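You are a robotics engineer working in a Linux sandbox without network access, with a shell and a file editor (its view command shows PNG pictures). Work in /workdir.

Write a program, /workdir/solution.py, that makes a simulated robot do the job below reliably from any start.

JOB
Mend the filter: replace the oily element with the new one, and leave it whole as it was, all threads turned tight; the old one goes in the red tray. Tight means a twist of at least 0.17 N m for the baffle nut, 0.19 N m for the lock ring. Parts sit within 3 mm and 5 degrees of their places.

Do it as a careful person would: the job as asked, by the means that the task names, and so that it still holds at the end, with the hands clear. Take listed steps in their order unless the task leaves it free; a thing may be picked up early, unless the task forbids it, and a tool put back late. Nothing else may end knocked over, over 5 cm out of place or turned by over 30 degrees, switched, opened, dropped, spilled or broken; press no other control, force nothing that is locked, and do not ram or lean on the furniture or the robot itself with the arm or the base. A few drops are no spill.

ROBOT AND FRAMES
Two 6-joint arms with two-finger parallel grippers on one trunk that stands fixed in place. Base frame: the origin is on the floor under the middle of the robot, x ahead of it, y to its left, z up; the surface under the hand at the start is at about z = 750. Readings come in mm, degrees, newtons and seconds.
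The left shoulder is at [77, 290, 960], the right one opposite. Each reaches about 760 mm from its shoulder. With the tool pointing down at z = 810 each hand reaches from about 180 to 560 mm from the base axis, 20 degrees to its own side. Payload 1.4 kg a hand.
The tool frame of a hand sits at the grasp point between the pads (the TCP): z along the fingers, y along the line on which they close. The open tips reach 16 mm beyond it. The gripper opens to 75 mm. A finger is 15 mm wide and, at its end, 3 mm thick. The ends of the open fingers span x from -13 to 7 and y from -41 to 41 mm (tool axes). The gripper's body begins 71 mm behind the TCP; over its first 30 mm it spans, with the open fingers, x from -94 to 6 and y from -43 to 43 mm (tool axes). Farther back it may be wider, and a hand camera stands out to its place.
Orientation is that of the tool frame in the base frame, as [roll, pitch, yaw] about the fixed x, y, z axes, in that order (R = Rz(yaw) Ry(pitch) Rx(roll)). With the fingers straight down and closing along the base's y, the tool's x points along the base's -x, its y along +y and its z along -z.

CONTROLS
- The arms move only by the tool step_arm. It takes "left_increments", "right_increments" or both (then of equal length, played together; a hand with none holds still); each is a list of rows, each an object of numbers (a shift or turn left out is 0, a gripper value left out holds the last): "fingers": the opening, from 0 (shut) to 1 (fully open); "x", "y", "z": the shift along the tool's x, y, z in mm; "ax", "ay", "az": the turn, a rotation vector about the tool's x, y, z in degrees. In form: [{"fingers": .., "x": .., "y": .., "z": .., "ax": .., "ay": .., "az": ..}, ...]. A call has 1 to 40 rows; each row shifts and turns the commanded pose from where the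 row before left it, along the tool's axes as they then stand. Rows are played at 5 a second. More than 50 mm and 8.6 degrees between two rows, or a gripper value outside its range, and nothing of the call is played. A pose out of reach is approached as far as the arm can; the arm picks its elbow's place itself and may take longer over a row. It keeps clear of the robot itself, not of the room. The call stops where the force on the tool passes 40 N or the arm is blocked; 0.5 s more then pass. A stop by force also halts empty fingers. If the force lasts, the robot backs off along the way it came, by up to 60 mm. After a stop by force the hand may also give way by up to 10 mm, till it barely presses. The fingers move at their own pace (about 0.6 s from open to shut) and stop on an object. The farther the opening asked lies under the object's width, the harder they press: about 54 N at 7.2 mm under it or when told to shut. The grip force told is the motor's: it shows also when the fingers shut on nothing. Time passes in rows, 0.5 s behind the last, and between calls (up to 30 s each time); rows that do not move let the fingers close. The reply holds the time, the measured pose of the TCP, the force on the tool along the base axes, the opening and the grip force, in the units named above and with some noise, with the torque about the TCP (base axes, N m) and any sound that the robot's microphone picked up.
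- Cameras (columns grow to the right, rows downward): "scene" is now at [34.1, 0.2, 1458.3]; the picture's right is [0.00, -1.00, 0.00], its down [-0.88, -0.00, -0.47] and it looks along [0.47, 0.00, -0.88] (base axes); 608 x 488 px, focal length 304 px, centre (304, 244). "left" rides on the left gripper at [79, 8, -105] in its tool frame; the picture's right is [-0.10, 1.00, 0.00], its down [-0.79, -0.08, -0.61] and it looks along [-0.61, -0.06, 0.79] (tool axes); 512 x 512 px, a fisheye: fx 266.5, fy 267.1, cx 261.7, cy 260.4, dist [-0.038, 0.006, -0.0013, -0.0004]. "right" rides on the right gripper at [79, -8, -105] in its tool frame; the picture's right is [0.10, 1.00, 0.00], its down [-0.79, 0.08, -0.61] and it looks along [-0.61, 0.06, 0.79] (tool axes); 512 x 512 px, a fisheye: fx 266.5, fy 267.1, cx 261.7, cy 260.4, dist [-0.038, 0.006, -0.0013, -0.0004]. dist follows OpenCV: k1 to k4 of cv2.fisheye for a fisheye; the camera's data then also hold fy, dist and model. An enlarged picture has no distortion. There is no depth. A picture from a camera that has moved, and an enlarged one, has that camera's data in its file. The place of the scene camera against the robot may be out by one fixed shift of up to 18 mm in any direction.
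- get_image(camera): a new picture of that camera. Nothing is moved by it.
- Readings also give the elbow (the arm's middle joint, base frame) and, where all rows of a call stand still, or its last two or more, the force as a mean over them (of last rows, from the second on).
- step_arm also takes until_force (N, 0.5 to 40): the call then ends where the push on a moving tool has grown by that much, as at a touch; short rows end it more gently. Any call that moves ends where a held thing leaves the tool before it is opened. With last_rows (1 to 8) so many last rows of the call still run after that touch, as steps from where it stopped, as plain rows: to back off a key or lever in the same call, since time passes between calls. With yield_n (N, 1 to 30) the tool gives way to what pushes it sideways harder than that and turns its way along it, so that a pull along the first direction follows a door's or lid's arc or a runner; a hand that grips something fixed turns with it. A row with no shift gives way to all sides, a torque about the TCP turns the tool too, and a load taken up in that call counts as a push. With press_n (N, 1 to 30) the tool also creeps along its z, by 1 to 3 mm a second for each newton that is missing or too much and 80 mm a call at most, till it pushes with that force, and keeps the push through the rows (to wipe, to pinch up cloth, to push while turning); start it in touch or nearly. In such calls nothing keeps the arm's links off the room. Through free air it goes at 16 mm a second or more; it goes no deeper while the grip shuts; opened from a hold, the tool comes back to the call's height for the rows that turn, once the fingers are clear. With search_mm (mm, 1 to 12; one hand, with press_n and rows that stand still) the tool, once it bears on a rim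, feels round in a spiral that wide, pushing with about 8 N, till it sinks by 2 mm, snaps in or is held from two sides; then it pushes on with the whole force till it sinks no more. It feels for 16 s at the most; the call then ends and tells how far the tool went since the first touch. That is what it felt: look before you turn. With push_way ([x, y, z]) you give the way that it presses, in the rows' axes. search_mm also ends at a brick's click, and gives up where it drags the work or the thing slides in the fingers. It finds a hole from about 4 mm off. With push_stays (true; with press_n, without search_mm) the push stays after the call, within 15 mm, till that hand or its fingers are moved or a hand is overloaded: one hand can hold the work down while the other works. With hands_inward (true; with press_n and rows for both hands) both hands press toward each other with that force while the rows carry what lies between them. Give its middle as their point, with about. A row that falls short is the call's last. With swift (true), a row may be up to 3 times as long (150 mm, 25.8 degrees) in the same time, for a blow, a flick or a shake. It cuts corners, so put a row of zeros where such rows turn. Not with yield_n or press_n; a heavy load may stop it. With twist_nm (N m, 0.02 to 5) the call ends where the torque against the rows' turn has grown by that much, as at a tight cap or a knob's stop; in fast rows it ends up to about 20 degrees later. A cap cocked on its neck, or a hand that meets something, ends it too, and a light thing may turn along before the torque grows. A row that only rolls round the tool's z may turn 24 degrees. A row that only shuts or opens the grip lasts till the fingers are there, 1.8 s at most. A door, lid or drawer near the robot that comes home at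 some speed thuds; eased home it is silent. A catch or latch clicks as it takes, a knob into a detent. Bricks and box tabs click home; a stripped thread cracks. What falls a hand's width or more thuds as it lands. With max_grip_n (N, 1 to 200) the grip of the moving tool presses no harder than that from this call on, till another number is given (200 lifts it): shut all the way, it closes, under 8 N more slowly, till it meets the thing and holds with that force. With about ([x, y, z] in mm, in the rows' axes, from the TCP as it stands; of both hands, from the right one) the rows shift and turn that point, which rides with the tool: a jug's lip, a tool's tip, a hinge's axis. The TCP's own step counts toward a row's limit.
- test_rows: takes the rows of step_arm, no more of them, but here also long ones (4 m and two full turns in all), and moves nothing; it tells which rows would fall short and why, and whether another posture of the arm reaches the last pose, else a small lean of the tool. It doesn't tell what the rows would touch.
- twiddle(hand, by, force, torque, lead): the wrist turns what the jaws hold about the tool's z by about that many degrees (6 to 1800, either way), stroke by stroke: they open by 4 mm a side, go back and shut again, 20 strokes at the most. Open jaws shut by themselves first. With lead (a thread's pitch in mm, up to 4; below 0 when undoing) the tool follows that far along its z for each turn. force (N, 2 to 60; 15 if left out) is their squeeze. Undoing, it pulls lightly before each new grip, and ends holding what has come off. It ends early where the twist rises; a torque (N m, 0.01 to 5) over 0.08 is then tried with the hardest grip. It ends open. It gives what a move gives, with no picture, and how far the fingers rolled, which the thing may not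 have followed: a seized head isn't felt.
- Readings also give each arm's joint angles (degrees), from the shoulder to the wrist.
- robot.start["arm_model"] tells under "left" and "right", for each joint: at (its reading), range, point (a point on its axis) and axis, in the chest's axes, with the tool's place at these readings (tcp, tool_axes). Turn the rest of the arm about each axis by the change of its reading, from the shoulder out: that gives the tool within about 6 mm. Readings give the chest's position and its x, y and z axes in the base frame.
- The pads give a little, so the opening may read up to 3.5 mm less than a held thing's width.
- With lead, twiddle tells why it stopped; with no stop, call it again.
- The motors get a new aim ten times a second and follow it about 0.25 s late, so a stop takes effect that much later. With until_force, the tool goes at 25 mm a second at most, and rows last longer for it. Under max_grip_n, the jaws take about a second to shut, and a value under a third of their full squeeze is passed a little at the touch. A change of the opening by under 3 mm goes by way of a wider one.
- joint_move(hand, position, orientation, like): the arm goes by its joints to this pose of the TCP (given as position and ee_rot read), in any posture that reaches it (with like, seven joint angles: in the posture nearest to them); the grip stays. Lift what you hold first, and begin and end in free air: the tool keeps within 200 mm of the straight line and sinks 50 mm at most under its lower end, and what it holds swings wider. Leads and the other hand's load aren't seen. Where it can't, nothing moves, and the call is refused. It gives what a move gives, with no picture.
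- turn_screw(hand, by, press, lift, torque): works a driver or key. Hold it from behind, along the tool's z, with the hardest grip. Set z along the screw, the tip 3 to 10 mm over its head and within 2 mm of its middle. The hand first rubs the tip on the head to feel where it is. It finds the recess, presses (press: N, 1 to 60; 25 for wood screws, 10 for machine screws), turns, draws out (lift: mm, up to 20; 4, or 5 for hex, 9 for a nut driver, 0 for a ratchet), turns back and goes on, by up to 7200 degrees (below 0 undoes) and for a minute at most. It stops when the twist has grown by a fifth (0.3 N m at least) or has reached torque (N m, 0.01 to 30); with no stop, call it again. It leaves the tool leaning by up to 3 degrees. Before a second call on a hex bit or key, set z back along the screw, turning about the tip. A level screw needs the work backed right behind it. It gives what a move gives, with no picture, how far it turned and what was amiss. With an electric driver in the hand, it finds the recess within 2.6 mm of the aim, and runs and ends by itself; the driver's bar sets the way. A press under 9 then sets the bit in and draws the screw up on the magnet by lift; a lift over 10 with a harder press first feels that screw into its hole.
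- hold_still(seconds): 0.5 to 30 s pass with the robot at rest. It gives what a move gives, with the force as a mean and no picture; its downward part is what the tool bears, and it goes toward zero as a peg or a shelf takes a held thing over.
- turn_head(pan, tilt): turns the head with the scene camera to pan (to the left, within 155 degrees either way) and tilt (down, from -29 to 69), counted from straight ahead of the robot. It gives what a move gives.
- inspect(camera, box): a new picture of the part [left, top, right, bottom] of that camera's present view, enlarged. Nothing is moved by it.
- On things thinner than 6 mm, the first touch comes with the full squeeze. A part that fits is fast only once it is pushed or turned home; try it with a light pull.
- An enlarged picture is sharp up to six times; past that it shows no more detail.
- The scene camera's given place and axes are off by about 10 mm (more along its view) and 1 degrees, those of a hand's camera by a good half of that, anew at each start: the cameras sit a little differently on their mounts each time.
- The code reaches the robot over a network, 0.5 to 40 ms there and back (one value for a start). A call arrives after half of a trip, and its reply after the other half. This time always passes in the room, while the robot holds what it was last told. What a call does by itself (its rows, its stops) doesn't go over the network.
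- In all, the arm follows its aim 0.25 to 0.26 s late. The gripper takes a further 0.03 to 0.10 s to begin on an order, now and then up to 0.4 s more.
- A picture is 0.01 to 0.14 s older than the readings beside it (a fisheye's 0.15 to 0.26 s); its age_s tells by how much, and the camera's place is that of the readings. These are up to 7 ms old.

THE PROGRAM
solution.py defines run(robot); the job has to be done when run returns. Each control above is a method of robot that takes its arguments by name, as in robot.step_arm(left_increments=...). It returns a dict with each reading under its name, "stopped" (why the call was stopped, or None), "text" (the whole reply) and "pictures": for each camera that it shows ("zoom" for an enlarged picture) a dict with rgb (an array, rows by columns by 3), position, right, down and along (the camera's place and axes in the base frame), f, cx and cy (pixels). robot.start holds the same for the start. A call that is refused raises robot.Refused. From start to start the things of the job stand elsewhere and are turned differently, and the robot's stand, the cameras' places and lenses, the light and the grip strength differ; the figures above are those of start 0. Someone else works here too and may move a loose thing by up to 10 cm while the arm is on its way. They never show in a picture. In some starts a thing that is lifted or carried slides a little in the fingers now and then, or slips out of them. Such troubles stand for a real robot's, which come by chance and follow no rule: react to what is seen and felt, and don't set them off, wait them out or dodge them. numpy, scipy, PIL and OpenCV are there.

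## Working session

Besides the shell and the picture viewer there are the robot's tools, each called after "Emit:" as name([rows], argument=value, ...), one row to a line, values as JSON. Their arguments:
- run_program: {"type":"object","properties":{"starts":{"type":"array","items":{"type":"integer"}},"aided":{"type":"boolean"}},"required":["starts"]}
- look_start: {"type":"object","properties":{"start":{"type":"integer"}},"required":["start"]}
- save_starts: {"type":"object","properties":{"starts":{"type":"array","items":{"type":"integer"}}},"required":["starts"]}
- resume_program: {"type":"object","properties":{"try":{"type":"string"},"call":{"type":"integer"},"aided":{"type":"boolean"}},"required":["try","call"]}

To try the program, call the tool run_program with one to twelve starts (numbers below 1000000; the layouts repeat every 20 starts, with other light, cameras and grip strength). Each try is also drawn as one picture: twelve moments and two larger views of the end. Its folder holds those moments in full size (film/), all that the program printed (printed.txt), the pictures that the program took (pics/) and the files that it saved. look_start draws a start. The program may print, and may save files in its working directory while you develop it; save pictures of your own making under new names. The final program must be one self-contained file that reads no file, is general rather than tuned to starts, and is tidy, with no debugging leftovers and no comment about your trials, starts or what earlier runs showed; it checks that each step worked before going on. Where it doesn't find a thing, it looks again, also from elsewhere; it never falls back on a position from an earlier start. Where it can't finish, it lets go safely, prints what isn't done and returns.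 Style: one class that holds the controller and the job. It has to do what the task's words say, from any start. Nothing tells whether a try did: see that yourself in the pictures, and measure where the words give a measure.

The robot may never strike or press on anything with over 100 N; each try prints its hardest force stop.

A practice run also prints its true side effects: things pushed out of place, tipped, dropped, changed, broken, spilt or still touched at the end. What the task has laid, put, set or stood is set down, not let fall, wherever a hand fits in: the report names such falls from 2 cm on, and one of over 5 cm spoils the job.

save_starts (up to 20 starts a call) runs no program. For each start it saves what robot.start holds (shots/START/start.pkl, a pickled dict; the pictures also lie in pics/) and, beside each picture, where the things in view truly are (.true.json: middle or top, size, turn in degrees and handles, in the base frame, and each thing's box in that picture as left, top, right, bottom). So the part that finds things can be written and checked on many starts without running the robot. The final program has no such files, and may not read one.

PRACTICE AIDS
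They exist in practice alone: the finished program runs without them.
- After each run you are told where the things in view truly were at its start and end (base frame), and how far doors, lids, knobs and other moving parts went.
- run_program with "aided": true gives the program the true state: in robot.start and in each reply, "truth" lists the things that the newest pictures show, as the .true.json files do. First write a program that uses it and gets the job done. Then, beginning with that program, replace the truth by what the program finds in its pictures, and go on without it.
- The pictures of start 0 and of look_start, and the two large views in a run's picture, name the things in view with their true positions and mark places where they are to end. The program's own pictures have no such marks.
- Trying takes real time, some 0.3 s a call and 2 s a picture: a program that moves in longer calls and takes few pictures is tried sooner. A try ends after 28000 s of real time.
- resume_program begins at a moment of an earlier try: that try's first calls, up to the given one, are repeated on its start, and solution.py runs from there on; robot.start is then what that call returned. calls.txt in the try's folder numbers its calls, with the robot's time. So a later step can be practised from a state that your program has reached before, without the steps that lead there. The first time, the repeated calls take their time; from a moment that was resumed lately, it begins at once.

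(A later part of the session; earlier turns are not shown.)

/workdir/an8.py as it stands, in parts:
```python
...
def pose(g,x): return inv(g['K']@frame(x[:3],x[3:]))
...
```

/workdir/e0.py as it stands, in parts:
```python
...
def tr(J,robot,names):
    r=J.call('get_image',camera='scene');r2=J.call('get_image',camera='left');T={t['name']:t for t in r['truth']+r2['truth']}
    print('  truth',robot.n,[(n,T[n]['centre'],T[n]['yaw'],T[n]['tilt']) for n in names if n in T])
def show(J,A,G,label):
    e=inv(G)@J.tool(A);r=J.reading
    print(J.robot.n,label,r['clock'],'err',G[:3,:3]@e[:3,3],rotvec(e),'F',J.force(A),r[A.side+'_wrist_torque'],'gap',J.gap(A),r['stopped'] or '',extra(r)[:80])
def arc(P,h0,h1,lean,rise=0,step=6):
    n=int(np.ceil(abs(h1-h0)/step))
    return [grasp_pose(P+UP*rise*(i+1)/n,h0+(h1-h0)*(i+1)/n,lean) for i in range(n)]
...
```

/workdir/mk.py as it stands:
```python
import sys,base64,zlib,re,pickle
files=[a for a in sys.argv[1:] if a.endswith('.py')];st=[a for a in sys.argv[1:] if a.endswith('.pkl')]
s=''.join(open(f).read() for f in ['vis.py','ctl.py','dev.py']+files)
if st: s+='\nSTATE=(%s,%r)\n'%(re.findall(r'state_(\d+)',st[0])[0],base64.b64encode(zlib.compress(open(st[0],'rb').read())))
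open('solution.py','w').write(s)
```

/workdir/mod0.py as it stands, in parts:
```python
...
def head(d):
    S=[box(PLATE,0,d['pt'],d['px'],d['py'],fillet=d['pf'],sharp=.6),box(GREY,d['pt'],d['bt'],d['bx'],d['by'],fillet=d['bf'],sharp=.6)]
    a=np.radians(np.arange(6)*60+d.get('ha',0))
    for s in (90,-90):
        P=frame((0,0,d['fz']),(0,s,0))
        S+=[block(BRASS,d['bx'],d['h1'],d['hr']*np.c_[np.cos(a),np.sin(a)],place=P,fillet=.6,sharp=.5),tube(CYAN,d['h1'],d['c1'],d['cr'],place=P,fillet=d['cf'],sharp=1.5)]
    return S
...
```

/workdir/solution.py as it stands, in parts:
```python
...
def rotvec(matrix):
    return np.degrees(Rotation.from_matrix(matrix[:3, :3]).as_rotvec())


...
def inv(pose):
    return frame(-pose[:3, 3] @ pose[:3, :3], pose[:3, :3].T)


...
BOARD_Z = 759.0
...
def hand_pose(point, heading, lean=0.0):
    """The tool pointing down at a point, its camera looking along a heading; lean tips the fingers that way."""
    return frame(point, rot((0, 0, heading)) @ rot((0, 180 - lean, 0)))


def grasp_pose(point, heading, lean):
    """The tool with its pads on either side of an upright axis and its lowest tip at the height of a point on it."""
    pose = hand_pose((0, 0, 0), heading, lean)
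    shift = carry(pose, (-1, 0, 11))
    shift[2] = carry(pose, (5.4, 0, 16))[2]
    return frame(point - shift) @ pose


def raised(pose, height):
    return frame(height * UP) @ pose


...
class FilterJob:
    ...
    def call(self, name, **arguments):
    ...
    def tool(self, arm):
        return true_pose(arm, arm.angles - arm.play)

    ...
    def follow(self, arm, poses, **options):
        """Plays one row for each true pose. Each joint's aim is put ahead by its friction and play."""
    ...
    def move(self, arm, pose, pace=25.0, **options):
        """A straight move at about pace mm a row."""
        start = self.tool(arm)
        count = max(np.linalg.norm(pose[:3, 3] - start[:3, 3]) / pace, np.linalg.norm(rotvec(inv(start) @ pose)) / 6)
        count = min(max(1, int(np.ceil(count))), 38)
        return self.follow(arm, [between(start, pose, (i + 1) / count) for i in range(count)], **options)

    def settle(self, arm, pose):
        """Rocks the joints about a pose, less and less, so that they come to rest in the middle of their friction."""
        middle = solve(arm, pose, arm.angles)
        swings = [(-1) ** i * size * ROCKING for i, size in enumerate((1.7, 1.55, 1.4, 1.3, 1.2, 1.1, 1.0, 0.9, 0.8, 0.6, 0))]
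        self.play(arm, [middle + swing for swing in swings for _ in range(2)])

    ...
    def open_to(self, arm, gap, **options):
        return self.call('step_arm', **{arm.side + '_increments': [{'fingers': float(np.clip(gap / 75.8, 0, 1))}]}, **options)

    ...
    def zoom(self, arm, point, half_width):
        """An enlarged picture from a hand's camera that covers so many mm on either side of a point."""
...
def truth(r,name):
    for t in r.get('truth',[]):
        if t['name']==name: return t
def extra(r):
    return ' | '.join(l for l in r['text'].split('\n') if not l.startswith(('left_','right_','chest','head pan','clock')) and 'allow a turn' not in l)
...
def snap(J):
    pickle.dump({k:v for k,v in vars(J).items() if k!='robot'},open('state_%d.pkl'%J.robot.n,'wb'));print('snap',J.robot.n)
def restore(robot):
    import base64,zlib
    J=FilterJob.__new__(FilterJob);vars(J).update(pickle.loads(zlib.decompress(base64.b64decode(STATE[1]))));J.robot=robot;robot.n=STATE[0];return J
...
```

```bash
cd /workdir && cat lib0.py mont.py && ls runs && ls shots/0 shots/0/pics && cat shots/0/pics/000_scene.true.json | head -c 4000
```

```text
import numpy as np, cv2, pickle
from scipy.spatial.transform import Rotation as Rot
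from PIL import Image
def R_of(e): return Rot.from_euler('xyz',e,degrees=True).as_matrix()
def down(yaw): return R_of([180,0,180+yaw])
def project(p,P):
    P=np.atleast_2d(P)-p['position']
    c=np.stack([P@p['right'],P@p['down'],P@p['along']],1)
    if p.get('model')=='fisheye':
        r=np.hypot(c[:,0],c[:,1]);t=np.arctan2(r,c[:,2]);k=p['dist']
        td=t*(1+k[0]*t**2+k[1]*t**4+k[2]*t**6+k[3]*t**8);s=td/np.maximum(r,1e-9)
        return np.stack([p['cx']+p['f']*s*c[:,0],p['cy']+p['fy']*s*c[:,1]],1)
    return np.stack([p['cx']+p['f']*c[:,0]/c[:,2],p['cy']+p.get('fy',p['f'])*c[:,1]/c[:,2]],1)
class B:
    def __init__(s,robot):
        s.r=robot;s.last=robot.start
    def pose(s,h): return np.array(s.last[h+'_position'],float),R_of(s.last[h+'_ee_rot'])
    def do(s,name,**k):
        r=getattr(s.r,name)(**k)
        if 'left_position' in r: s.last=r
        return r
    def rows(s,h,p,R,step=30,ang=8,**extra):
        p0,R0=s.pose(h);rv=Rot.from_matrix(R0.T@R).as_rotvec()
        n=int(max(1,np.ceil(np.linalg.norm(p-p0)/step),np.ceil(np.degrees(np.linalg.norm(rv))/ang)))
        out=[];Rc=R0
        for i in range(n):
            d=Rc.T@(p-p0)/n;a=np.degrees(rv)/n
            out.append(dict(x=d[0],y=d[1],z=d[2],ax=a[0],ay=a[1],az=a[2],**extra));Rc=Rc@Rot.from_rotvec(rv/n).as_matrix()
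        return [{k:float(v) for k,v in r.items()} for r in out]
    def go(s,h,p,R,step=30,**k):
        return s.do('step_arm',**{h+'_increments':s.rows(h,np.array(p,float),R,step)},**k)
    def zoom(s,cam,pic,P,half):
        u=project(pic,np.array(P,float))[0]
        return s.do('inspect',camera=cam,box=[int(u[0]-half),int(u[1]-half),int(u[0]+half),int(u[1]+half)])
class Log:
    def __init__(s,robot):
        s._r=robot;s.start=robot.start;s.Refused=robot.Refused;s.log=[('start',{},robot.start,'')];s.tag=''
    def __getattr__(s,n):
        f=getattr(s._r,n)
        def g(**k):
            r=f(**k)
            q=dict(r);q['pictures']={c:dict(p,rgb=cv2.imencode('.png',p['rgb'])[1]) for c,p in r.get('pictures',{}).items()}
            s.log.append((n,k,q,s.tag));return r
        return g
    def save(s): pickle.dump(s.log,open('log.pkl','wb'))
def load(d):
    L=pickle.load(open(d+'/log.pkl','rb'))
    for n,k,r,t in L:
        for p in r.get('pictures',{}).values():
            if p['rgb'].ndim<3: p['rgb']=cv2.imdecode(p['rgb'],1)
    return L
def truth(r,name):
    for t in r.get('truth',[]):
        if t['name']==name: return t
def window(b,cam,P,f):
    "enlarged view with about focal length f centred on P"
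    h=cam;p0,R0=b.pose(h);s=1 if h=='left' else -1
    right=np.array([-.10*s,.995,0]);al=np.array([-.61,-.06*s,.79]);dn=np.cross(al,right)
    pic=dict(position=p0+R0@np.array([79,8*s,-105.]),right=R0@right,down=R0@dn,along=R0@al,**{k:b.r.start['pictures'][h][k] for k in('f','fy','cx','cy','dist','model')})
    return b.zoom(cam,pic,P,256*pic['f']/f*.92)
import sys,numpy as np
from PIL import Image,ImageDraw
def mont(files,out,cols=3,size=None):
    ims=[Image.open(f).convert('RGB') for f in files]
    if size: ims=[i.resize((size,int(size*i.height/i.width)),Image.LANCZOS) for i in ims]
    w=max(i.width for i in ims);h=max(i.height for i in ims);rows=(len(ims)+cols-1)//cols
    M=Image.new('RGB',(w*min(cols,len(ims)),h*rows))
    for k,i in enumerate(ims):
        ImageDraw.Draw(i).text((3,3),files[k].split('/')[-1],fill=(255,255,0))
        M.paste(i,(w*(k%cols),h*(k//cols)))
    M.save(out)
if __name__=='__main__':
    mont(sys.argv[4:],sys.argv[1],int(sys.argv[2]),int(sys.argv[3]) or None)
002_start0
003_start0
004_start0
004_start4
005_start0
006_start0
006_start1
006_start10
006_start12
006_start16
006_start18
006_start20
006_start21
006_start27
006_start30
006_start36
006_start7
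007_start0
008_start0
009_start0
010_start0
011_start0
012_start0
013_start42
013_start43
013_start45
013_start46
013_start49
013_start51
013_start53
013_start54
013_start55
013_start59
014_start51
shots/0:
pics
start.pkl

shots/0/pics:
000_left.json
000_left.png
000_left.true.json
000_right.json
000_right.png
000_right.true.json
000_scene.json
000_scene.png
000_scene.true.json
{"time_s": 0.0, "things": [{"name": "filter head", "centre": [368.0, 60.0, 812.0], "size": [160.0, 120.0, 107.0], "yaw": -80.0, "tilt": 0, "foot_top_z": [759.0, 866.0], "box": [247, 231, 317, 285]}, {"name": "new element", "centre": [479.0, 135.0, 772.0], "size": [28.0, 28.0, 26.0], "yaw": 27.0, "tilt": 0, "foot_top_z": [759.0, 785.0]}, {"name": "baffle", "centre": [368.0, 60.0, 849.0], "size": [34.0, 34.0, 8.0], "yaw": -80.0, "tilt": 0, "foot_top_z": [845.0, 853.0]}, {"name": "filter bowl", "centre": [368.0, 60.0, 843.0], "size": [47.0, 47.0, 60.0], "yaw": -80.0, "tilt": 0, "foot_top_z": [813.0, 873.0], "box": [269, 228, 288, 252]}, {"name": "bowl guard", "centre": [368.0, 60.0, 838.0], "size": [52.0, 52.0, 44.0], "yaw": -80.0, "tilt": 0, "foot_top_z": [816.0, 860.0], "box": [268, 229, 290, 255]}, {"name": "baffle nut", "centre": [368.0, 60.0, 859.0], "size": [25.0, 25.0, 12.0], "yaw": -80.0, "tilt": 0, "foot_top_z": [853.0, 865.0], "box": [273, 233, 284, 244]}, {"name": "lock ring", "centre": [368.0, 60.0, 813.0], "size": [60.0, 60.0, 20.0], "yaw": -80.0, "tilt": 0, "foot_top_z": [803.0, 823.0], "box": [267, 239, 293, 261]}, {"name": "red tray", "top": [562.0, -158.0, 763.0], "size": [94.0, 68.0], "yaw": -46.0}, {"name": "filter kit board", "centre": [445.0, 35.0, 757.0], "size": [660.0, 320.0, 14.0], "yaw": -46.0, "tilt": 0, "foot_top_z": [750.0, 764.0], "box": [151, 138, 389, 332]}, {"name": "scrap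 tray", "centre": [562.0, -158.0, 771.0], "size": [110.0, 85.0, 25.0], "yaw": -46.0, "tilt": 0, "foot_top_z": [759.0, 784.0], "box": [349, 183, 370, 212]}, {"name": "air filter leaflet", "centre": [564.0, 326.0, 883.0], "size": [420.0, 193.0, 265.0], "yaw": -45.0, "tilt": 0, "foot_top_z": [750.0, 1015.0], "box": [82, 67, 267, 267]}]}
```

View /workdir/start0/pics/000_scene.png

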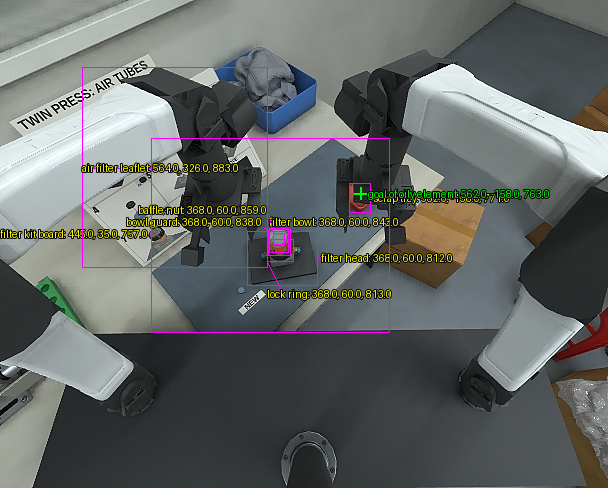

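```bash
cd /workdir && cat > e6.py <<'EOF'
def put(J,L,robot,az,src,dst,up,wide,name,force=20,lean=12):
    G=grasp_pose(src,az,lean);J.move(L,raised(G,135));J.open_to(L,wide);J.move(L,raised(G,30));J.move(L,G,4);J.settle(L,G)
    J.open_to(L,0,max_grip_n=force);show(J,L,G,name);J.move(L,raised(G,30),6)
    G2=grasp_pose(dst,az,lean);J.move(L,raised(G,dst[2]-src[2]+up+15));J.move(L,raised(G2,up+15));J.move(L,raised(G2,up),4);J.settle(L,raised(G2,up));show(J,L,raised(G2,up),'hover')
    J.zoom(L,np.r_[dst[:2],BOARD_Z+100],50);tr(J,robot,[name])
    for h in np.arange(up-8,-7.9,-8):
        g=raised(G2,max(h,0));J.move(L,g,2.5);show(J,L,g,'down %.0f'%h);tr(J,robot,[name])
    J.open_to(L,wide);tr(J,robot,[name]);J.move(L,raised(G2,25),8);J.zoom(L,dst,40);J.move(L,raised(G2,70),8)
def experiment(robot):
    J=restore(robot);L=J.arms['left'];F=J.head[:3,3];az=np.degrees(np.arctan2(F[1]-300,F[0]-60))
    J.move(L,hand_pose(F+(0,0,160),az,12))
    put(J,L,robot,az,np.array([479,135,BOARD_Z+12]),F+(0,0,72),55,55,'new element');snap(J)
    put(J,L,robot,az,np.array([376,193,BOARD_Z+1]),F+(0,0,87),30,55,'baffle');snap(J)
    put(J,L,robot,az,np.array([332,237,BOARD_Z+3]),F+(0,0,103),16,45,'baffle nut');snap(J)
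EOF
python3 mk.py e0.py e6.py runs/012_start0/state_231.pkl && python3 -c "import ast;ast.parse(open('solution.py').read())" && tail -3 runs/012_start0/calls.txt
```

```text
229 536.9 s step_arm
230 537.9 s hold_still
231 537.9 s inspect
```

Emit:
resume_program(try="012_start0", call=231, aided=true)

```text
start 0: the program ran to its end; ended at 666 s after 106 calls; force stops 0; side effects: none; picture: runs/015_start0/film.png
truly, at the start (base frame, mm): filter head middle [368.0, 60.0, 812.0], turned -80.0 degrees; new element middle [479.0, 135.0, 772.0], turned 27.0 degrees; baffle middle [368.0, 60.0, 849.0], turned -80.0 degrees; filter bowl middle [368.0, 60.0, 843.0], turned -80.0 degrees; bowl guard middle [368.0, 60.0, 838.0], turned -80.0 degrees; baffle nut middle [368.0, 60.0, 859.0], turned -80.0 degrees; lock ring middle [368.0, 60.0, 813.0], turned -80.0 degrees; red tray top [562.0, -158.0, 763.0], turned -46.0 degrees; filter kit board middle [445.0, 35.0, 757.0], turned -46.0 degrees; scrap tray middle [562.0, -158.0, 771.0], turned -46.0 degrees; air filter leaflet middle [564.0, 326.0, 883.0], turned -45.0 degrees
truly, at the end (base frame, mm): filter head middle [368.0, 60.0, 812.0], turned -80.0 degrees; new element middle [368.0, 60.0, 832.0], turned 28.0 degrees; baffle middle [367.0, 60.0, 849.0], turned -81.0 degrees; filter bowl middle [253.0, 226.0, 789.0], turned -80.0 degrees; bowl guard middle [253.0, 226.0, 784.0], turned -80.0 degrees; baffle nut middle [368.0, 60.0, 865.0], turned 88.0 degrees; lock ring middle [253.0, 227.0, 769.0], turned 38.0 degrees; oily element middle [470.0, 57.0, 772.0], turned -80.0 degrees; red tray top [562.0, -158.0, 763.0], turned -46.0 degrees; filter kit board middle [445.0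, 35.0, 757.0], turned -46.0 degrees; air filter leaflet middle [564.0, 326.0, 883.0], turned -45.0 degrees; scrap tray middle [562.0, -158.0, 771.0], turned -46.0 degrees
6 [('new element', [366.0, 62.0, 864.0], 28.0, 0)]
257 down 23 576.5 err [0.56 0.25 1.14] [-0.15  0.04 -0.12] F [ 0.1 -0.6  2.1] [0.01, 0.05, -0.02] gap 27.3  
  truth 259 [('new element', [367.0, 62.0, 858.0], 28.0, 0)]
260 down 15 578.1 err [-0.52  0.58  0.52] [ 0.01 -0.08 -0.09] F [-0.8 -0.1  1.7] [0.04, 0.01, 0.01] gap 27.3  
  truth 262 [('new element', [366.0, 62.0, 849.0], 28.0, 0)]
263 down 7 579.7 err [-1.16  0.55  0.57] [-0.   -0.05  0.12] F [0.3 1.  1.6] [0.03, 0.04, 0.0] gap 27.3  
  truth 265 [('new element', [365.0, 61.0, 841.0], 27.0, 0)]
266 down -1 581.3 err [-1.08  0.37  4.91] [-0.01 -0.15  0.09] F [0.  0.8 4.4] [0.0, 0.05, -0.03] gap 27.3  
  truth 268 [('new element', [365.0, 61.0, 839.0], 27.0, 1)]
  truth 271 [('new element', [368.0, 60.0, 832.0], 28.0, 0)]
snap 275
281 baffle 600.5 err [0.2  0.05 0.96] [-0.06  0.03  0.09] F [1.1 0.2 0.2] [0.0, 0.03, 0.01] gap 32.4  
286 hover 614.1 err [-0.17  0.51 -1.49] [-0.01  0.35  0.1 ] F [-1.7  0.7  0.9] [-0.03, 0.01, -0.01] gap 32.2  
  truth 290 [('baffle', [366.0, 62.0, 877.0], -81.0, 0)]
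291 down 22 616.7 err [ 0.52 -0.49 -0.6 ] [ 0.06 -0.16 -0.2 ] F [-0.3  0.9  1.9] [0.01, 0.03, 0.02] gap 32.2  
  truth 293 [('baffle', [366.0, 61.0, 870.0], -81.0, 0)]
294 down 14 618.1 err [ 1.33 -0.18  0.32] [-0.11 -0.2   0.12] F [ 0.5 -0.9  2.1] [-0.01, 0.07, 0.01] gap 32.2  
  truth 296 [('baffle', [367.0, 61.0, 863.0], -81.0, 0)]
297 down 6 619.6 err [ 0.72 -0.62 -1.74] [-0.01 -0.25  0.11] F [-3.   2.8  0.8] [-0.01, -0.08, -0.04] gap 32.2  
  truth 299 [('baffle', [367.0, 60.0, 853.0], -81.0, 0)]
300 down -2 621.5 err [ 0.71 -1.08  0.52] [-0.   -0.15  0.09] F [ 4.6 -2.6  2. ] [0.01, 0.07, -0.06] gap 32.2  
  truth 302 [('baffle', [367.0, 60.0, 849.0], -81.0, 0)]
  truth 305 [('baffle', [367.0, 60.0, 849.0], -81.0, 0)]
snap 309
315 baffle nut 642.0 err [-0.43  0.04 -0.45] [ 0.05  0.15 -0.05] F [-2.8  0.7  1.7] [0.0, 0.07, 0.0] gap 24.6  
320 hover 656.2 err [-0.39 -0.47 -1.08] [0.1  0.26 0.23] F [-1.8  1.8 -0.2] [0.01, -0.05, 0.0] gap 24.5  
  truth 324 [('baffle nut', [365.0, 61.0, 883.0], 86.0, 10)]
325 down 8 659.0 err [-0.06 -0.73 -0.72] [0.09 0.23 0.08] F [-3.   2.   1.1] [-0.06, 0.06, -0.05] gap 24.5  
  truth 327 [('baffle nut', [366.0, 61.0, 875.0], 87.0, 10)]
328 down 0 660.6 err [ 1.23 -0.01 -0.58] [-0.05 -0.2  -0.17] F [-0.7 -1.1  0.4] [0.06, 0.0, 0.06] gap 24.5  
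  truth 330 [('baffle nut', [368.0, 61.0, 868.0], 87.0, 11)]
  truth 333 [('baffle nut', [368.0, 60.0, 865.0], 88.0, 0)]
snap 337
```

```bash
cd /workdir && head -30 runs/015_start0/printed.txt && ls runs/015_start0 runs/015_start0/pics | head -60
```

```text
238 new element 555.8 err [-0.45 -0.39 -1.82] [-0.11  0.25 -0.  ] F [-2.6  1.3 -0.6] [-0.01, 0.0, 0.05] gap 27.3  
243 hover 569.3 err [-1.64 -0.51 -3.14] [0.13 0.53 0.33] F [ 1.8 -1.  -0.1] [0.03, 0.04, 0.02] gap 27.3  
  truth 247 [('new element', [365.0, 62.0, 886.0], 27.0, 0)]
248 down 47 571.8 err [ 0.08 -0.82  2.19] [-0.11  0.02  0.1 ] F [ 2.  -1.3  0.7] [0.02, 0.05, -0.03] gap 27.3  
  truth 250 [('new element', [366.0, 61.0, 883.0], 27.0, 0)]
251 down 39 573.5 err [-0.54 -0.34  0.73] [ 0.02 -0.15  0.02] F [ 0.2 -0.6  1.3] [0.02, 0.01, -0.01] gap 27.3  
  truth 253 [('new element', [366.0, 62.0, 874.0], 28.0, 1)]
254 down 31 575.1 err [-0.72  0.38 -1.21] [0.13 0.24 0.12] F [-0.3 -1.8  0.9] [0.04, 0.03, 0.05] gap 27.3  
  truth 256 [('new element', [366.0, 62.0, 864.0], 28.0, 0)]
257 down 23 576.5 err [0.56 0.25 1.14] [-0.15  0.04 -0.12] F [ 0.1 -0.6  2.1] [0.01, 0.05, -0.02] gap 27.3  
  truth 259 [('new element', [367.0, 62.0, 858.0], 28.0, 0)]
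260 down 15 578.1 err [-0.52  0.58  0.52] [ 0.01 -0.08 -0.09] F [-0.8 -0.1  1.7] [0.04, 0.01, 0.01] gap 27.3  
  truth 262 [('new element', [366.0, 62.0, 849.0], 28.0, 0)]
263 down 7 579.7 err [-1.16  0.55  0.57] [-0.   -0.05  0.12] F [0.3 1.  1.6] [0.03, 0.04, 0.0] gap 27.3  
  truth 265 [('new element', [365.0, 61.0, 841.0], 27.0, 0)]
266 down -1 581.3 err [-1.08  0.37  4.91] [-0.01 -0.15  0.09] F [0.  0.8 4.4] [0.0, 0.05, -0.03] gap 27.3  
  truth 268 [('new element', [365.0, 61.0, 839.0], 27.0, 1)]
  truth 271 [('new element', [368.0, 60.0, 832.0], 28.0, 0)]
snap 275
281 baffle 600.5 err [0.2  0.05 0.96] [-0.06  0.03  0.09] F [1.1 0.2 0.2] [0.0, 0.03, 0.01] gap 32.4  
286 hover 614.1 err [-0.17  0.51 -1.49] [-0.01  0.35  0.1 ] F [-1.7  0.7  0.9] [-0.03, 0.01, -0.01] gap 32.2  
  truth 290 [('baffle', [366.0, 62.0, 877.0], -81.0, 0)]
291 down 22 616.7 err [ 0.52 -0.49 -0.6 ] [ 0.06 -0.16 -0.2 ] F [-0.3  0.9  1.9] [0.01, 0.03, 0.02] gap 32.2  
  truth 293 [('baffle', [366.0, 61.0, 870.0], -81.0, 0)]
294 down 14 618.1 err [ 1.33 -0.18  0.32] [-0.11 -0.2   0.12] F [ 0.5 -0.9  2.1] [-0.01, 0.07, 0.01] gap 32.2  
  truth 296 [('baffle', [367.0, 61.0, 863.0], -81.0, 0)]
297 down 6 619.6 err [ 0.72 -0.62 -1.74] [-0.01 -0.25  0.11] F [-3.   2.8  0.8] [-0.01, -0.08, -0.04] gap 32.2  
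  truth 299 [('baffle', [367.0, 60.0, 853.0], -81.0, 0)]
300 down -2 621.5 err [ 0.71 -1.08  0.52] [-0.   -0.15  0.09] F [ 4.6 -2.6  2. ] [0.01, 0.07, -0.06] gap 32.2  
  truth 302 [('baffle', [367.0, 60.0, 849.0], -81.0, 0)]
runs/015_start0:
calls.txt
film
film.png
log.pkl
pics
printed.txt
solution.py
state_275.pkl
state_309.pkl
state_337.pkl

runs/015_start0/pics:
272_zoom.json
272_zoom.png
287_zoom.json
287_zoom.png
288_scene.json
288_scene.png
289_left.json
289_left.png
291_scene.json
291_scene.png
292_left.json
292_left.png
294_scene.json
294_scene.png
295_left.json
295_left.png
297_scene.json
297_scene.png
298_left.json
298_left.png
300_scene.json
300_scene.png
301_left.json
301_left.png
303_scene.json
303_scene.png
304_left.json
304_left.png
306_scene.json
306_scene.png
307_left.json
307_left.png
309_scene.json
309_scene.png
310_left.json
310_left.png
312_scene.json
312_scene.png
313_left.json
313_left.png
316_zoom.json
316_zoom.png
331_zoom.json
331_zoom.png
332_scene.json
332_scene.png
333_left.json
```

```bash
cd /workdir
ls runs/015_start0/pics/*zoom.png; python3 mont.py v/a.png 3 400 $(ls runs/015_start0/pics/*zoom.png)
```

```text
runs/015_start0/pics/272_zoom.png
runs/015_start0/pics/287_zoom.png
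runs/015_start0/pics/316_zoom.png
runs/015_start0/pics/331_zoom.png
runs/015_start0/pics/351_zoom.png
runs/015_start0/pics/366_zoom.png
runs/015_start0/pics/380_zoom.png
```

View /workdir/v/a.png

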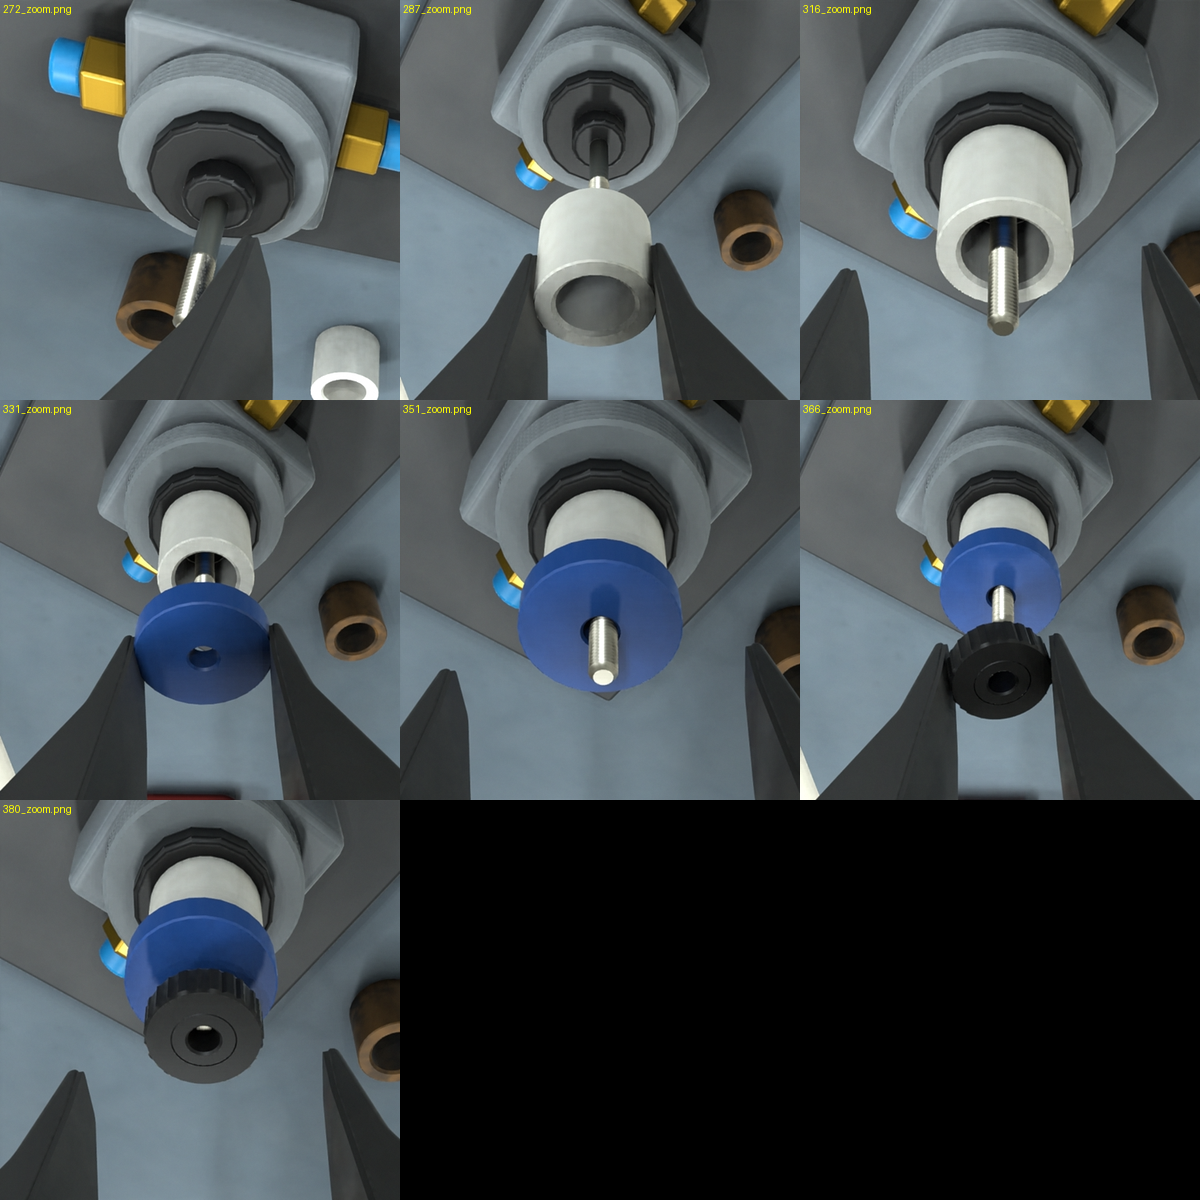

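```bash
cd /workdir && cat > e7.py <<'EOF'
def experiment(robot):
    J=restore(robot);L=J.arms['left'];F=J.head[:3,3];az=np.degrees(np.arctan2(F[1]-300,F[0]-60))
    P=F+(0,0,102);G=grasp_pose(P,az+75,12)
    J.move(L,raised(G,30));J.open_to(L,40);J.move(L,G,4)
    for i in range(18):
        J.open_to(L,0,max_grip_n=25)
        path=arc(P,az+75,az-75,12,-.4);r=J.follow(L,path,twist_nm=.15);show(J,L,path[-1],'turned')
        J.open_to(L,40)
        t=J.call('get_image',camera='left');n=truth(t,'baffle nut');h=truth(t,'filter head');print('   ',n['centre'],n['yaw'],n['tilt'],h['centre'],h['yaw'])
        P=F+(0,0,96+n['centre'][2]-859)
        h=az+np.mod(np.degrees(np.arctan2(-J.tool(L)[1,0],-J.tool(L)[0,0]))-az+180,360)-180
        J.follow(L,arc(P,h,az+75,12,0,7))
        if i in (9,12): snap(J)
        if r['stopped'] and i>10: break
    snap(J)
EOF
python3 mk.py e0.py e7.py runs/015_start0/state_337.pkl && python3 -c "import ast;ast.parse(open('solution.py').read())"
```

```text
(no output)
```

Emit:
resume_program(try="015_start0", call=337, aided=true)

```text
start 0: the program ran to its end; ended at 909 s after 78 calls; force stops 0; side effects: none; picture: runs/016_start0/film.png
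truly, at the start (base frame, mm): filter head middle [368.0, 60.0, 812.0], turned -80.0 degrees; new element middle [479.0, 135.0, 772.0], turned 27.0 degrees; baffle middle [368.0, 60.0, 849.0], turned -80.0 degrees; filter bowl middle [368.0, 60.0, 843.0], turned -80.0 degrees; bowl guard middle [368.0, 60.0, 838.0], turned -80.0 degrees; baffle nut middle [368.0, 60.0, 859.0], turned -80.0 degrees; lock ring middle [368.0, 60.0, 813.0], turned -80.0 degrees; red tray top [562.0, -158.0, 763.0], turned -46.0 degrees; filter kit board middle [445.0, 35.0, 757.0], turned -46.0 degrees; scrap tray middle [562.0, -158.0, 771.0], turned -46.0 degrees; air filter leaflet middle [564.0, 326.0, 883.0], turned -45.0 degrees
truly, at the end (base frame, mm): filter head middle [368.0, 60.0, 812.0], turned -80.0 degrees; new element middle [368.0, 60.0, 832.0], turned 28.0 degrees; baffle middle [367.0, 60.0, 849.0], turned -81.0 degrees; filter bowl middle [253.0, 226.0, 789.0], turned -80.0 degrees; bowl guard middle [253.0, 226.0, 784.0], turned -80.0 degrees; baffle nut middle [368.0, 60.0, 859.0], turned 81.0 degrees; lock ring middle [253.0, 227.0, 769.0], turned 38.0 degrees; oily element middle [470.0, 57.0, 772.0], turned -80.0 degrees; red tray top [562.0, -158.0, 763.0], turned -46.0 degrees; filter kit board middle [445.0, 35.0, 757.0], turned -46.0 degrees; scrap tray middle [562.0, -158.0, 771.0], turned -46.0 degrees; air filter leaflet middle [564.0, 326.0, 883.0], turned -45.0 degrees
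[368.0, 60.0, 864.0] 144.0 0 [368.0, 60.0, 812.0] -80.0
352 turned 713.4 err [-0.3  -0.81 -0.59] [-0.01 -0.13 -0.04] F [-5.2  4.7 -0.3] [0.08, -0.01, 0.04] gap 23.5  
    [368.0, 60.0, 864.0] -7.0 0 [368.0, 60.0, 812.0] -80.0
357 turned 730.3 err [-0.25 -0.51 -0.35] [-0.04 -0.04 -0.11] F [-3.2  2.6 -0.7] [-0.02, -0.09, 0.05] gap 23.5  
    [368.0, 60.0, 863.0] -157.0 0 [368.0, 60.0, 812.0] -80.0
362 turned 746.6 err [-0.49 -0.63 -0.16] [-0.05 -0.02 -0.03] F [-4.2  3.   0.3] [-0.01, -0.05, 0.06] gap 23.5  
    [368.0, 60.0, 863.0] 53.0 0 [368.0, 60.0, 812.0] -80.0
367 turned 762.5 err [-0.22 -0.3  -0.43] [ 0.13 -0.15 -0.32] F [-6.6  6.4  0.4] [-0.18, -0.25, 0.08] gap 23.6  
    [368.0, 60.0, 862.0] -97.0 0 [368.0, 60.0, 812.0] -80.0
372 turned 779.0 err [-0.28 -0.41  0.07] [ 0.03 -0.13 -0.42] F [-3.4  3.8  0. ] [0.0, -0.01, 0.06] gap 23.5  
    [368.0, 60.0, 862.0] 113.0 0 [368.0, 60.0, 812.0] -80.0
377 turned 794.9 err [-0.17 -0.69 -0.42] [ 0.08 -0.03 -0.32] F [-1.5  0.4  0.6] [-0.07, -0.2, 0.03] gap 23.7  
    [368.0, 60.0, 862.0] -37.0 0 [368.0, 60.0, 812.0] -80.0
382 turned 811.0 err [-0.22 -0.3   0.25] [-0.36 -0.35 -0.12] F [-3.2  3.4  0.4] [-0.06, -0.08, 0.04] gap 23.5  
    [368.0, 60.0, 861.0] 173.0 0 [368.0, 60.0, 812.0] -80.0
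387 turned 827.4 err [-0.2  -0.45 -0.08] [ 0.08 -0.36  0.01] F [-4.8  3.5  0. ] [-0.07, -0.17, 0.07] gap 23.7  
    [368.0, 60.0, 861.0] 23.0 0 [368.0, 60.0, 812.0] -80.0
snap 390
392 turned 844.3 err [-0.06  0.12  0.11] [ 0.04 -0.02 -0.15] F [-4.5  3.6  0. ] [0.0, -0.02, 0.04] gap 23.7  
    [368.0, 60.0, 860.0] -126.0 0 [368.0, 60.0, 812.0] -80.0
397 turned 860.0 err [-0.19 -0.56 -0.34] [ 0.03 -0.07 -0.42] F [-4.   3.3  0. ] [-0.04, -0.08, 0.08] gap 23.6  
    [368.0, 60.0, 860.0] 84.0 0 [368.0, 60.0, 812.0] -80.0
402 turned 876.6 err [-0.06 -0.35 -0.16] [-0.05 -0.16 -0.03] F [-2.8  3.   0. ] [-0.04, 0.0, 0.08] gap 23.6  
    [368.0, 60.0, 859.0] -66.0 0 [368.0, 60.0, 812.0] -80.0
snap 405
407 turned 892.7 err [ 0.01 -0.27 -0.29] [-0.11 -0.03 -0.15] F [-2.8  2.9 -0.2] [-0.07, -0.14, 0.1] gap 23.5  
    [368.0, 60.0, 859.0] 143.0 0 [368.0, 60.0, 812.0] -80.0
412 turned 905.8 err [-2.84 -1.16  0.96] [-18.6   -0.02 -85.87] F [ 0.9  0.8 -0.4] [-0.12, 0.04, -0.07] gap 23.6 stopped in row 12 (left hand): the torque grew by the amount asked; the commanded pose is now the measured one stopped in row 12 (left hand): the torque grew by the amount asked; the commande
    [368.0, 60.0, 859.0] 81.0 0 [368.0, 60.0, 812.0] -80.0
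snap 415
```

```bash
cd /workdir
head -5 runs/016_start0/printed.txt; cat > e8.py <<'EOF'
def experiment(robot):
    J=restore(robot);L=J.arms['left'];F=J.head[:3,3];az=np.degrees(np.arctan2(F[1]-300,F[0]-60))
    P=F+(0,0,96);h=az+60;G=grasp_pose(P,h,12)
    J.follow(L,arc(P,az+75,h,12));J.open_to(L,0,max_grip_n=25)
    for i in range(22):
        d=1.5 if i<12 else 5
        path=arc(P,h,h-d,12,0,1);h-=d;r=J.follow(L,path)
        t=J.call('get_image',camera='left');n=truth(t,'baffle nut');hd=truth(t,'filter head')
        e=rotvec(J.tool(L)@inv(path[-1]))
        print(round(h-az,1),'lag',e.round(2),'J7 lag',(L.aim-L.angles)[5].round(2),'T',r['left_wrist_torque'],r['left_contact_force'],n['centre'][2],n['yaw'],hd['yaw'],extra(r)[:60])
EOF
python3 mk.py e0.py e8.py runs/016_start0/state_415.pkl && python3 -c "import ast;ast.parse(open('solution.py').read())"
```

```text
342 turned 680.9 err [ 0.42  0.25 -0.96] [ 0.01 -0.12 -0.13] F [-2.9  3.2 -1.6] [-0.08, -0.16, 0.05] gap 23.8  
    [368.0, 60.0, 864.0] -64.0 0 [368.0, 60.0, 812.0] -80.0
347 turned 696.2 err [-0.07 -0.81 -0.02] [ 0.09 -0.03 -0.32] F [-3.6  3.2 -0.4] [-0.17, -0.15, 0.11] gap 23.6  
    [368.0, 60.0, 864.0] 144.0 0 [368.0, 60.0, 812.0] -80.0
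352 turned 713.4 err [-0.3  -0.81 -0.59] [-0.01 -0.13 -0.04] F [-5.2  4.7 -0.3] [0.08, -0.01, 0.04] gap 23.5  
```

Emit:
resume_program(try="016_start0", call=415, aided=true)

```text
start 0: the program ran to its end; ended at 944 s after 46 calls; force stops 0; side effects: filter nut is still touched; picture: runs/017_start0/film.png
truly, at the start (base frame, mm): filter head middle [368.0, 60.0, 812.0], turned -80.0 degrees; new element middle [479.0, 135.0, 772.0], turned 27.0 degrees; baffle middle [368.0, 60.0, 849.0], turned -80.0 degrees; filter bowl middle [368.0, 60.0, 843.0], turned -80.0 degrees; bowl guard middle [368.0, 60.0, 838.0], turned -80.0 degrees; baffle nut middle [368.0, 60.0, 859.0], turned -80.0 degrees; lock ring middle [368.0, 60.0, 813.0], turned -80.0 degrees; red tray top [562.0, -158.0, 763.0], turned -46.0 degrees; filter kit board middle [445.0, 35.0, 757.0], turned -46.0 degrees; scrap tray middle [562.0, -158.0, 771.0], turned -46.0 degrees; air filter leaflet middle [564.0, 326.0, 883.0], turned -45.0 degrees
truly, at the end (base frame, mm): filter head middle [368.0, 60.0, 812.0], turned -80.0 degrees; new element middle [368.0, 60.0, 832.0], turned 28.0 degrees; baffle middle [367.0, 60.0, 849.0], turned -82.0 degrees; filter bowl middle [253.0, 226.0, 789.0], turned -80.0 degrees; bowl guard middle [253.0, 226.0, 784.0], turned -80.0 degrees; baffle nut middle [368.0, 60.0, 859.0], turned 60.0 degrees; lock ring middle [253.0, 227.0, 769.0], turned 38.0 degrees; oily element middle [470.0, 57.0, 772.0], turned -80.0 degrees; red tray top [562.0, -158.0, 763.0], turned -46.0 degrees; filter kit board middle [445.0, 35.0, 757.0], turned -46.0 degrees; scrap tray middle [562.0, -158.0, 771.0], turned -46.0 degrees; air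 filter leaflet middle [564.0, 326.0, 883.0], turned -45.0 degrees
58.5 lag [0.13 0.37 1.51] J7 lag -1.91 T [0.07, -0.01, 0.16] [4.1, -3.4, 0.7] 859.0 80.0 -80.0 
57.0 lag [0.13 0.42 1.75] J7 lag -2.15 T [0.11, 0.04, 0.16] [3.0, -3.8, 0.1] 859.0 79.0 -80.0 
55.5 lag [-0.01  0.39  1.51] J7 lag -1.9 T [0.07, 0.03, 0.17] [2.7, -2.0, -0.3] 859.0 78.0 -80.0 
54.0 lag [-0.07  0.33  1.76] J7 lag -2.14 T [0.17, 0.09, 0.18] [3.1, -3.3, 0.7] 859.0 77.0 -80.0 
52.5 lag [-0.11  0.4   1.84] J7 lag -2.22 T [0.0, 0.01, 0.16] [0.0, 0.4, -3.1] 859.0 76.0 -80.0 
51.0 lag [-0.08  0.43  1.86] J7 lag -2.23 T [0.17, 0.11, 0.17] [2.8, -2.8, -0.1] 859.0 75.0 -80.0 
49.5 lag [-0.12  0.46  1.75] J7 lag -2.08 T [-0.01, 0.02, 0.18] [2.8, -2.1, 0.1] 859.0 75.0 -80.0 
48.0 lag [-0.16  0.41  1.95] J7 lag -2.27 T [0.17, 0.14, 0.18] [1.2, -2.7, -0.4] 859.0 74.0 -80.0 
46.5 lag [-0.06  0.31  1.89] J7 lag -2.17 T [0.05, 0.11, 0.17] [2.4, -2.5, -0.3] 859.0 74.0 -80.0 
45.0 lag [-0.04  0.26  1.67] J7 lag -1.93 T [0.15, 0.1, 0.15] [3.8, -3.8, -0.4] 859.0 74.0 -80.0 
43.5 lag [-0.1   0.13  1.94] J7 lag -2.18 T [0.01, -0.02, 0.19] [2.3, -2.3, 0.2] 859.0 73.0 -80.0 
42.0 lag [-0.08  0.04  1.57] J7 lag -1.79 T [0.0, 0.05, 0.15] [1.3, -0.3, -2.5] 859.0 73.0 -80.0 
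37.0 lag [ 0.12 -0.14  2.29] J7 lag -2.53 T [-0.11, -0.05, 0.16] [3.1, -0.7, 0.0] 859.0 73.0 -80.0 
32.0 lag [ 0.03 -0.07  2.33] J7 lag -2.52 T [0.03, 0.07, 0.22] [4.1, -1.4, 0.8] 859.0 71.0 -80.0 
27.0 lag [-0.04  0.08  2.65] J7 lag -2.81 T [0.03, 0.0, 0.29] [3.3, -3.0, -0.2] 859.0 68.0 -80.0 
22.0 lag [-0.07  0.23  2.81] J7 lag -2.93 T [0.05, 0.01, 0.33] [3.0, -3.0, -0.5] 859.0 64.0 -80.0 
17.0 lag [-0.24 -0.04  2.75] J7 lag -2.87 T [-0.01, 0.1, 0.3] [3.6, -1.8, -0.1] 859.0 62.0 -80.0 
12.0 lag [-0.19 -0.26  2.81] J7 lag -2.95 T [0.01, 0.05, 0.32] [2.8, -1.6, -0.9] 859.0 61.0 -80.0 
7.0 lag [-0.24  0.01  2.63] J7 lag -2.78 T [0.19, 0.0, 0.28] [-0.4, -0.5, -1.7] 859.0 61.0 -80.0 
2.0 lag [-0.01  0.01  2.25] J7 lag -2.45 T [-0.07, 0.09, 0.2] [0.0, 0.6, -1.6] 859.0 60.0 -80.0 
-3.0 lag [-0.05 -0.17  1.51] J7 lag -1.79 T [0.09, 0.02, 0.16] [2.8, -1.6, 0.6] 859.0 60.0 -80.0 
-8.0 lag [-0.25 -0.26  2.52] J7 lag -2.74 T [0.17, 0.0, 0.31] [3.2, -3.1, -0.6] 859.0 60.0 -80.0
```

```bash
cd /workdir
sed -i 's/max_grip_n=25/max_grip_n=200/; s/d=1.5 if i<12 else 5/d=5/' e8.py && python3 mk.py e0.py e8.py runs/016_start0/state_415.pkl && python3 -c "import ast;ast.parse(open('solution.py').read())"
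```

```text
(no output)
```

Emit:
resume_program(try="016_start0", call=415, aided=true)

```text
start 0: the program ran to its end; ended at 950 s after 46 calls; force stops 0; side effects: filter nut is still touched; picture: runs/018_start0/film.png
truly, at the start (base frame, mm): filter head middle [368.0, 60.0, 812.0], turned -80.0 degrees; new element middle [479.0, 135.0, 772.0], turned 27.0 degrees; baffle middle [368.0, 60.0, 849.0], turned -80.0 degrees; filter bowl middle [368.0, 60.0, 843.0], turned -80.0 degrees; bowl guard middle [368.0, 60.0, 838.0], turned -80.0 degrees; baffle nut middle [368.0, 60.0, 859.0], turned -80.0 degrees; lock ring middle [368.0, 60.0, 813.0], turned -80.0 degrees; red tray top [562.0, -158.0, 763.0], turned -46.0 degrees; filter kit board middle [445.0, 35.0, 757.0], turned -46.0 degrees; scrap tray middle [562.0, -158.0, 771.0], turned -46.0 degrees; air filter leaflet middle [564.0, 326.0, 883.0], turned -45.0 degrees
truly, at the end (base frame, mm): filter head middle [368.0, 60.0, 812.0], turned -81.0 degrees; new element middle [368.0, 60.0, 832.0], turned 28.0 degrees; baffle middle [367.0, 60.0, 849.0], turned -82.0 degrees; filter bowl middle [253.0, 226.0, 789.0], turned -80.0 degrees; bowl guard middle [253.0, 226.0, 784.0], turned -80.0 degrees; baffle nut middle [368.0, 60.0, 859.0], turned 21.0 degrees; lock ring middle [253.0, 227.0, 769.0], turned 38.0 degrees; oily element middle [470.0, 57.0, 772.0], turned -80.0 degrees; red tray top [561.0, -158.0, 763.0], turned -46.0 degrees; filter kit board middle [445.0, 35.0, 757.0], turned -46.0 degrees; scrap tray middle [561.0, -158.0, 771.0], turned -46.0 degrees; air filter leaflet middle [564.0, 326.0, 883.0], turned -45.0 degrees
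55.0 lag [0.01 0.38 1.79] J7 lag -2.15 T [0.12, 0.1, 0.21] [4.8, -4.0, 1.2] 859.0 77.0 -80.0 
50.0 lag [-0.01  0.51  2.17] J7 lag -2.49 T [0.21, 0.0, 0.23] [3.8, -3.6, 0.2] 859.0 73.0 -80.0 
45.0 lag [0.05 0.44 2.45] J7 lag -2.73 T [0.11, 0.02, 0.29] [4.2, -2.8, 1.2] 859.0 68.0 -80.0 
40.0 lag [0.03 0.24 2.89] J7 lag -3.19 T [-0.34, -0.09, 0.34] [3.1, -1.8, -0.1] 859.0 64.0 -80.0 
35.0 lag [0.09 0.36 3.28] J7 lag -3.54 T [0.09, 0.0, 0.38] [3.3, -3.0, -0.4] 859.0 59.0 -80.0 
30.0 lag [-0.03  0.34  3.41] J7 lag -3.63 T [0.21, 0.07, 0.46] [2.4, -2.2, 0.4] 859.0 55.0 -80.0 
25.0 lag [-0.07  0.39  3.83] J7 lag -4.04 T [-0.03, 0.03, 0.49] [2.4, -1.5, 0.0] 859.0 50.0 -80.0 
20.0 lag [0.02 0.42 4.3 ] J7 lag -4.49 T [0.09, -0.05, 0.53] [2.5, -2.2, 0.1] 859.0 46.0 -80.0 
15.0 lag [-0.09  0.2   4.57] J7 lag -4.69 T [0.11, 0.11, 0.59] [4.7, -2.6, 0.9] 859.0 43.0 -80.0 
10.0 lag [-0.22  0.13  4.27] J7 lag -4.38 T [-0.13, 0.06, 0.55] [1.1, -1.0, 0.0] 859.0 42.0 -80.0 
5.0 lag [-0.28 -0.    3.63] J7 lag -3.78 T [0.19, 0.05, 0.41] [-1.3, 0.6, -3.2] 859.0 42.0 -80.0 
0.0 lag [-0.37 -0.1   3.58] J7 lag -3.71 T [0.27, -0.18, 0.47] [0.0, -0.3, -3.4] 859.0 41.0 -80.0 
-5.0 lag [-0.5  -0.03  4.72] J7 lag -4.82 T [0.11, -0.03, 0.67] [-0.7, -0.5, -3.5] 859.0 39.0 -80.0 
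-10.0 lag [-0.55  0.03  5.44] J7 lag -5.51 T [0.17, -0.12, 0.71] [1.2, -2.2, -2.6] 859.0 36.0 -80.0 
-15.0 lag [-0.56  0.02  5.59] J7 lag -5.67 T [0.02, 0.12, 0.78] [-1.3, 1.4, -2.5] 859.0 32.0 -80.0 
-20.0 lag [-0.63  0.12  5.83] J7 lag -5.92 T [0.09, -0.3, 0.81] [-2.2, 0.5, 0.1] 859.0 27.0 -81.0 
-25.0 lag [-0.62  0.22  5.88] J7 lag -5.96 T [0.12, -0.1, 0.85] [-2.9, 1.2, 0.5] 859.0 24.0 -81.0 
-30.0 lag [-0.22  0.44  5.84] J7 lag -5.98 T [0.1, -0.09, 0.78] [-4.0, 1.8, -0.5] 859.0 23.0 -81.0 
-35.0 lag [-0.07  0.43  5.11] J7 lag -5.28 T [0.16, 0.0, 0.72] [-1.9, 0.8, 0.5] 859.0 22.0 -81.0 
-40.0 lag [-0.08  0.34  4.18] J7 lag -4.42 T [0.16, -0.21, 0.58] [-4.8, 2.6, 0.1] 859.0 22.0 -81.0 
-45.0 lag [-0.21  0.3   3.33] J7 lag -3.66 T [0.11, -0.24, 0.44] [-4.0, 2.1, 0.1] 859.0 21.0 -81.0 
-50.0 lag [-0.44  0.25  3.58] J7 lag -3.97 T [-0.04, -0.16, 0.53] [-1.4, 2.0, 0.0] 859.0 21.0 -81.0
```

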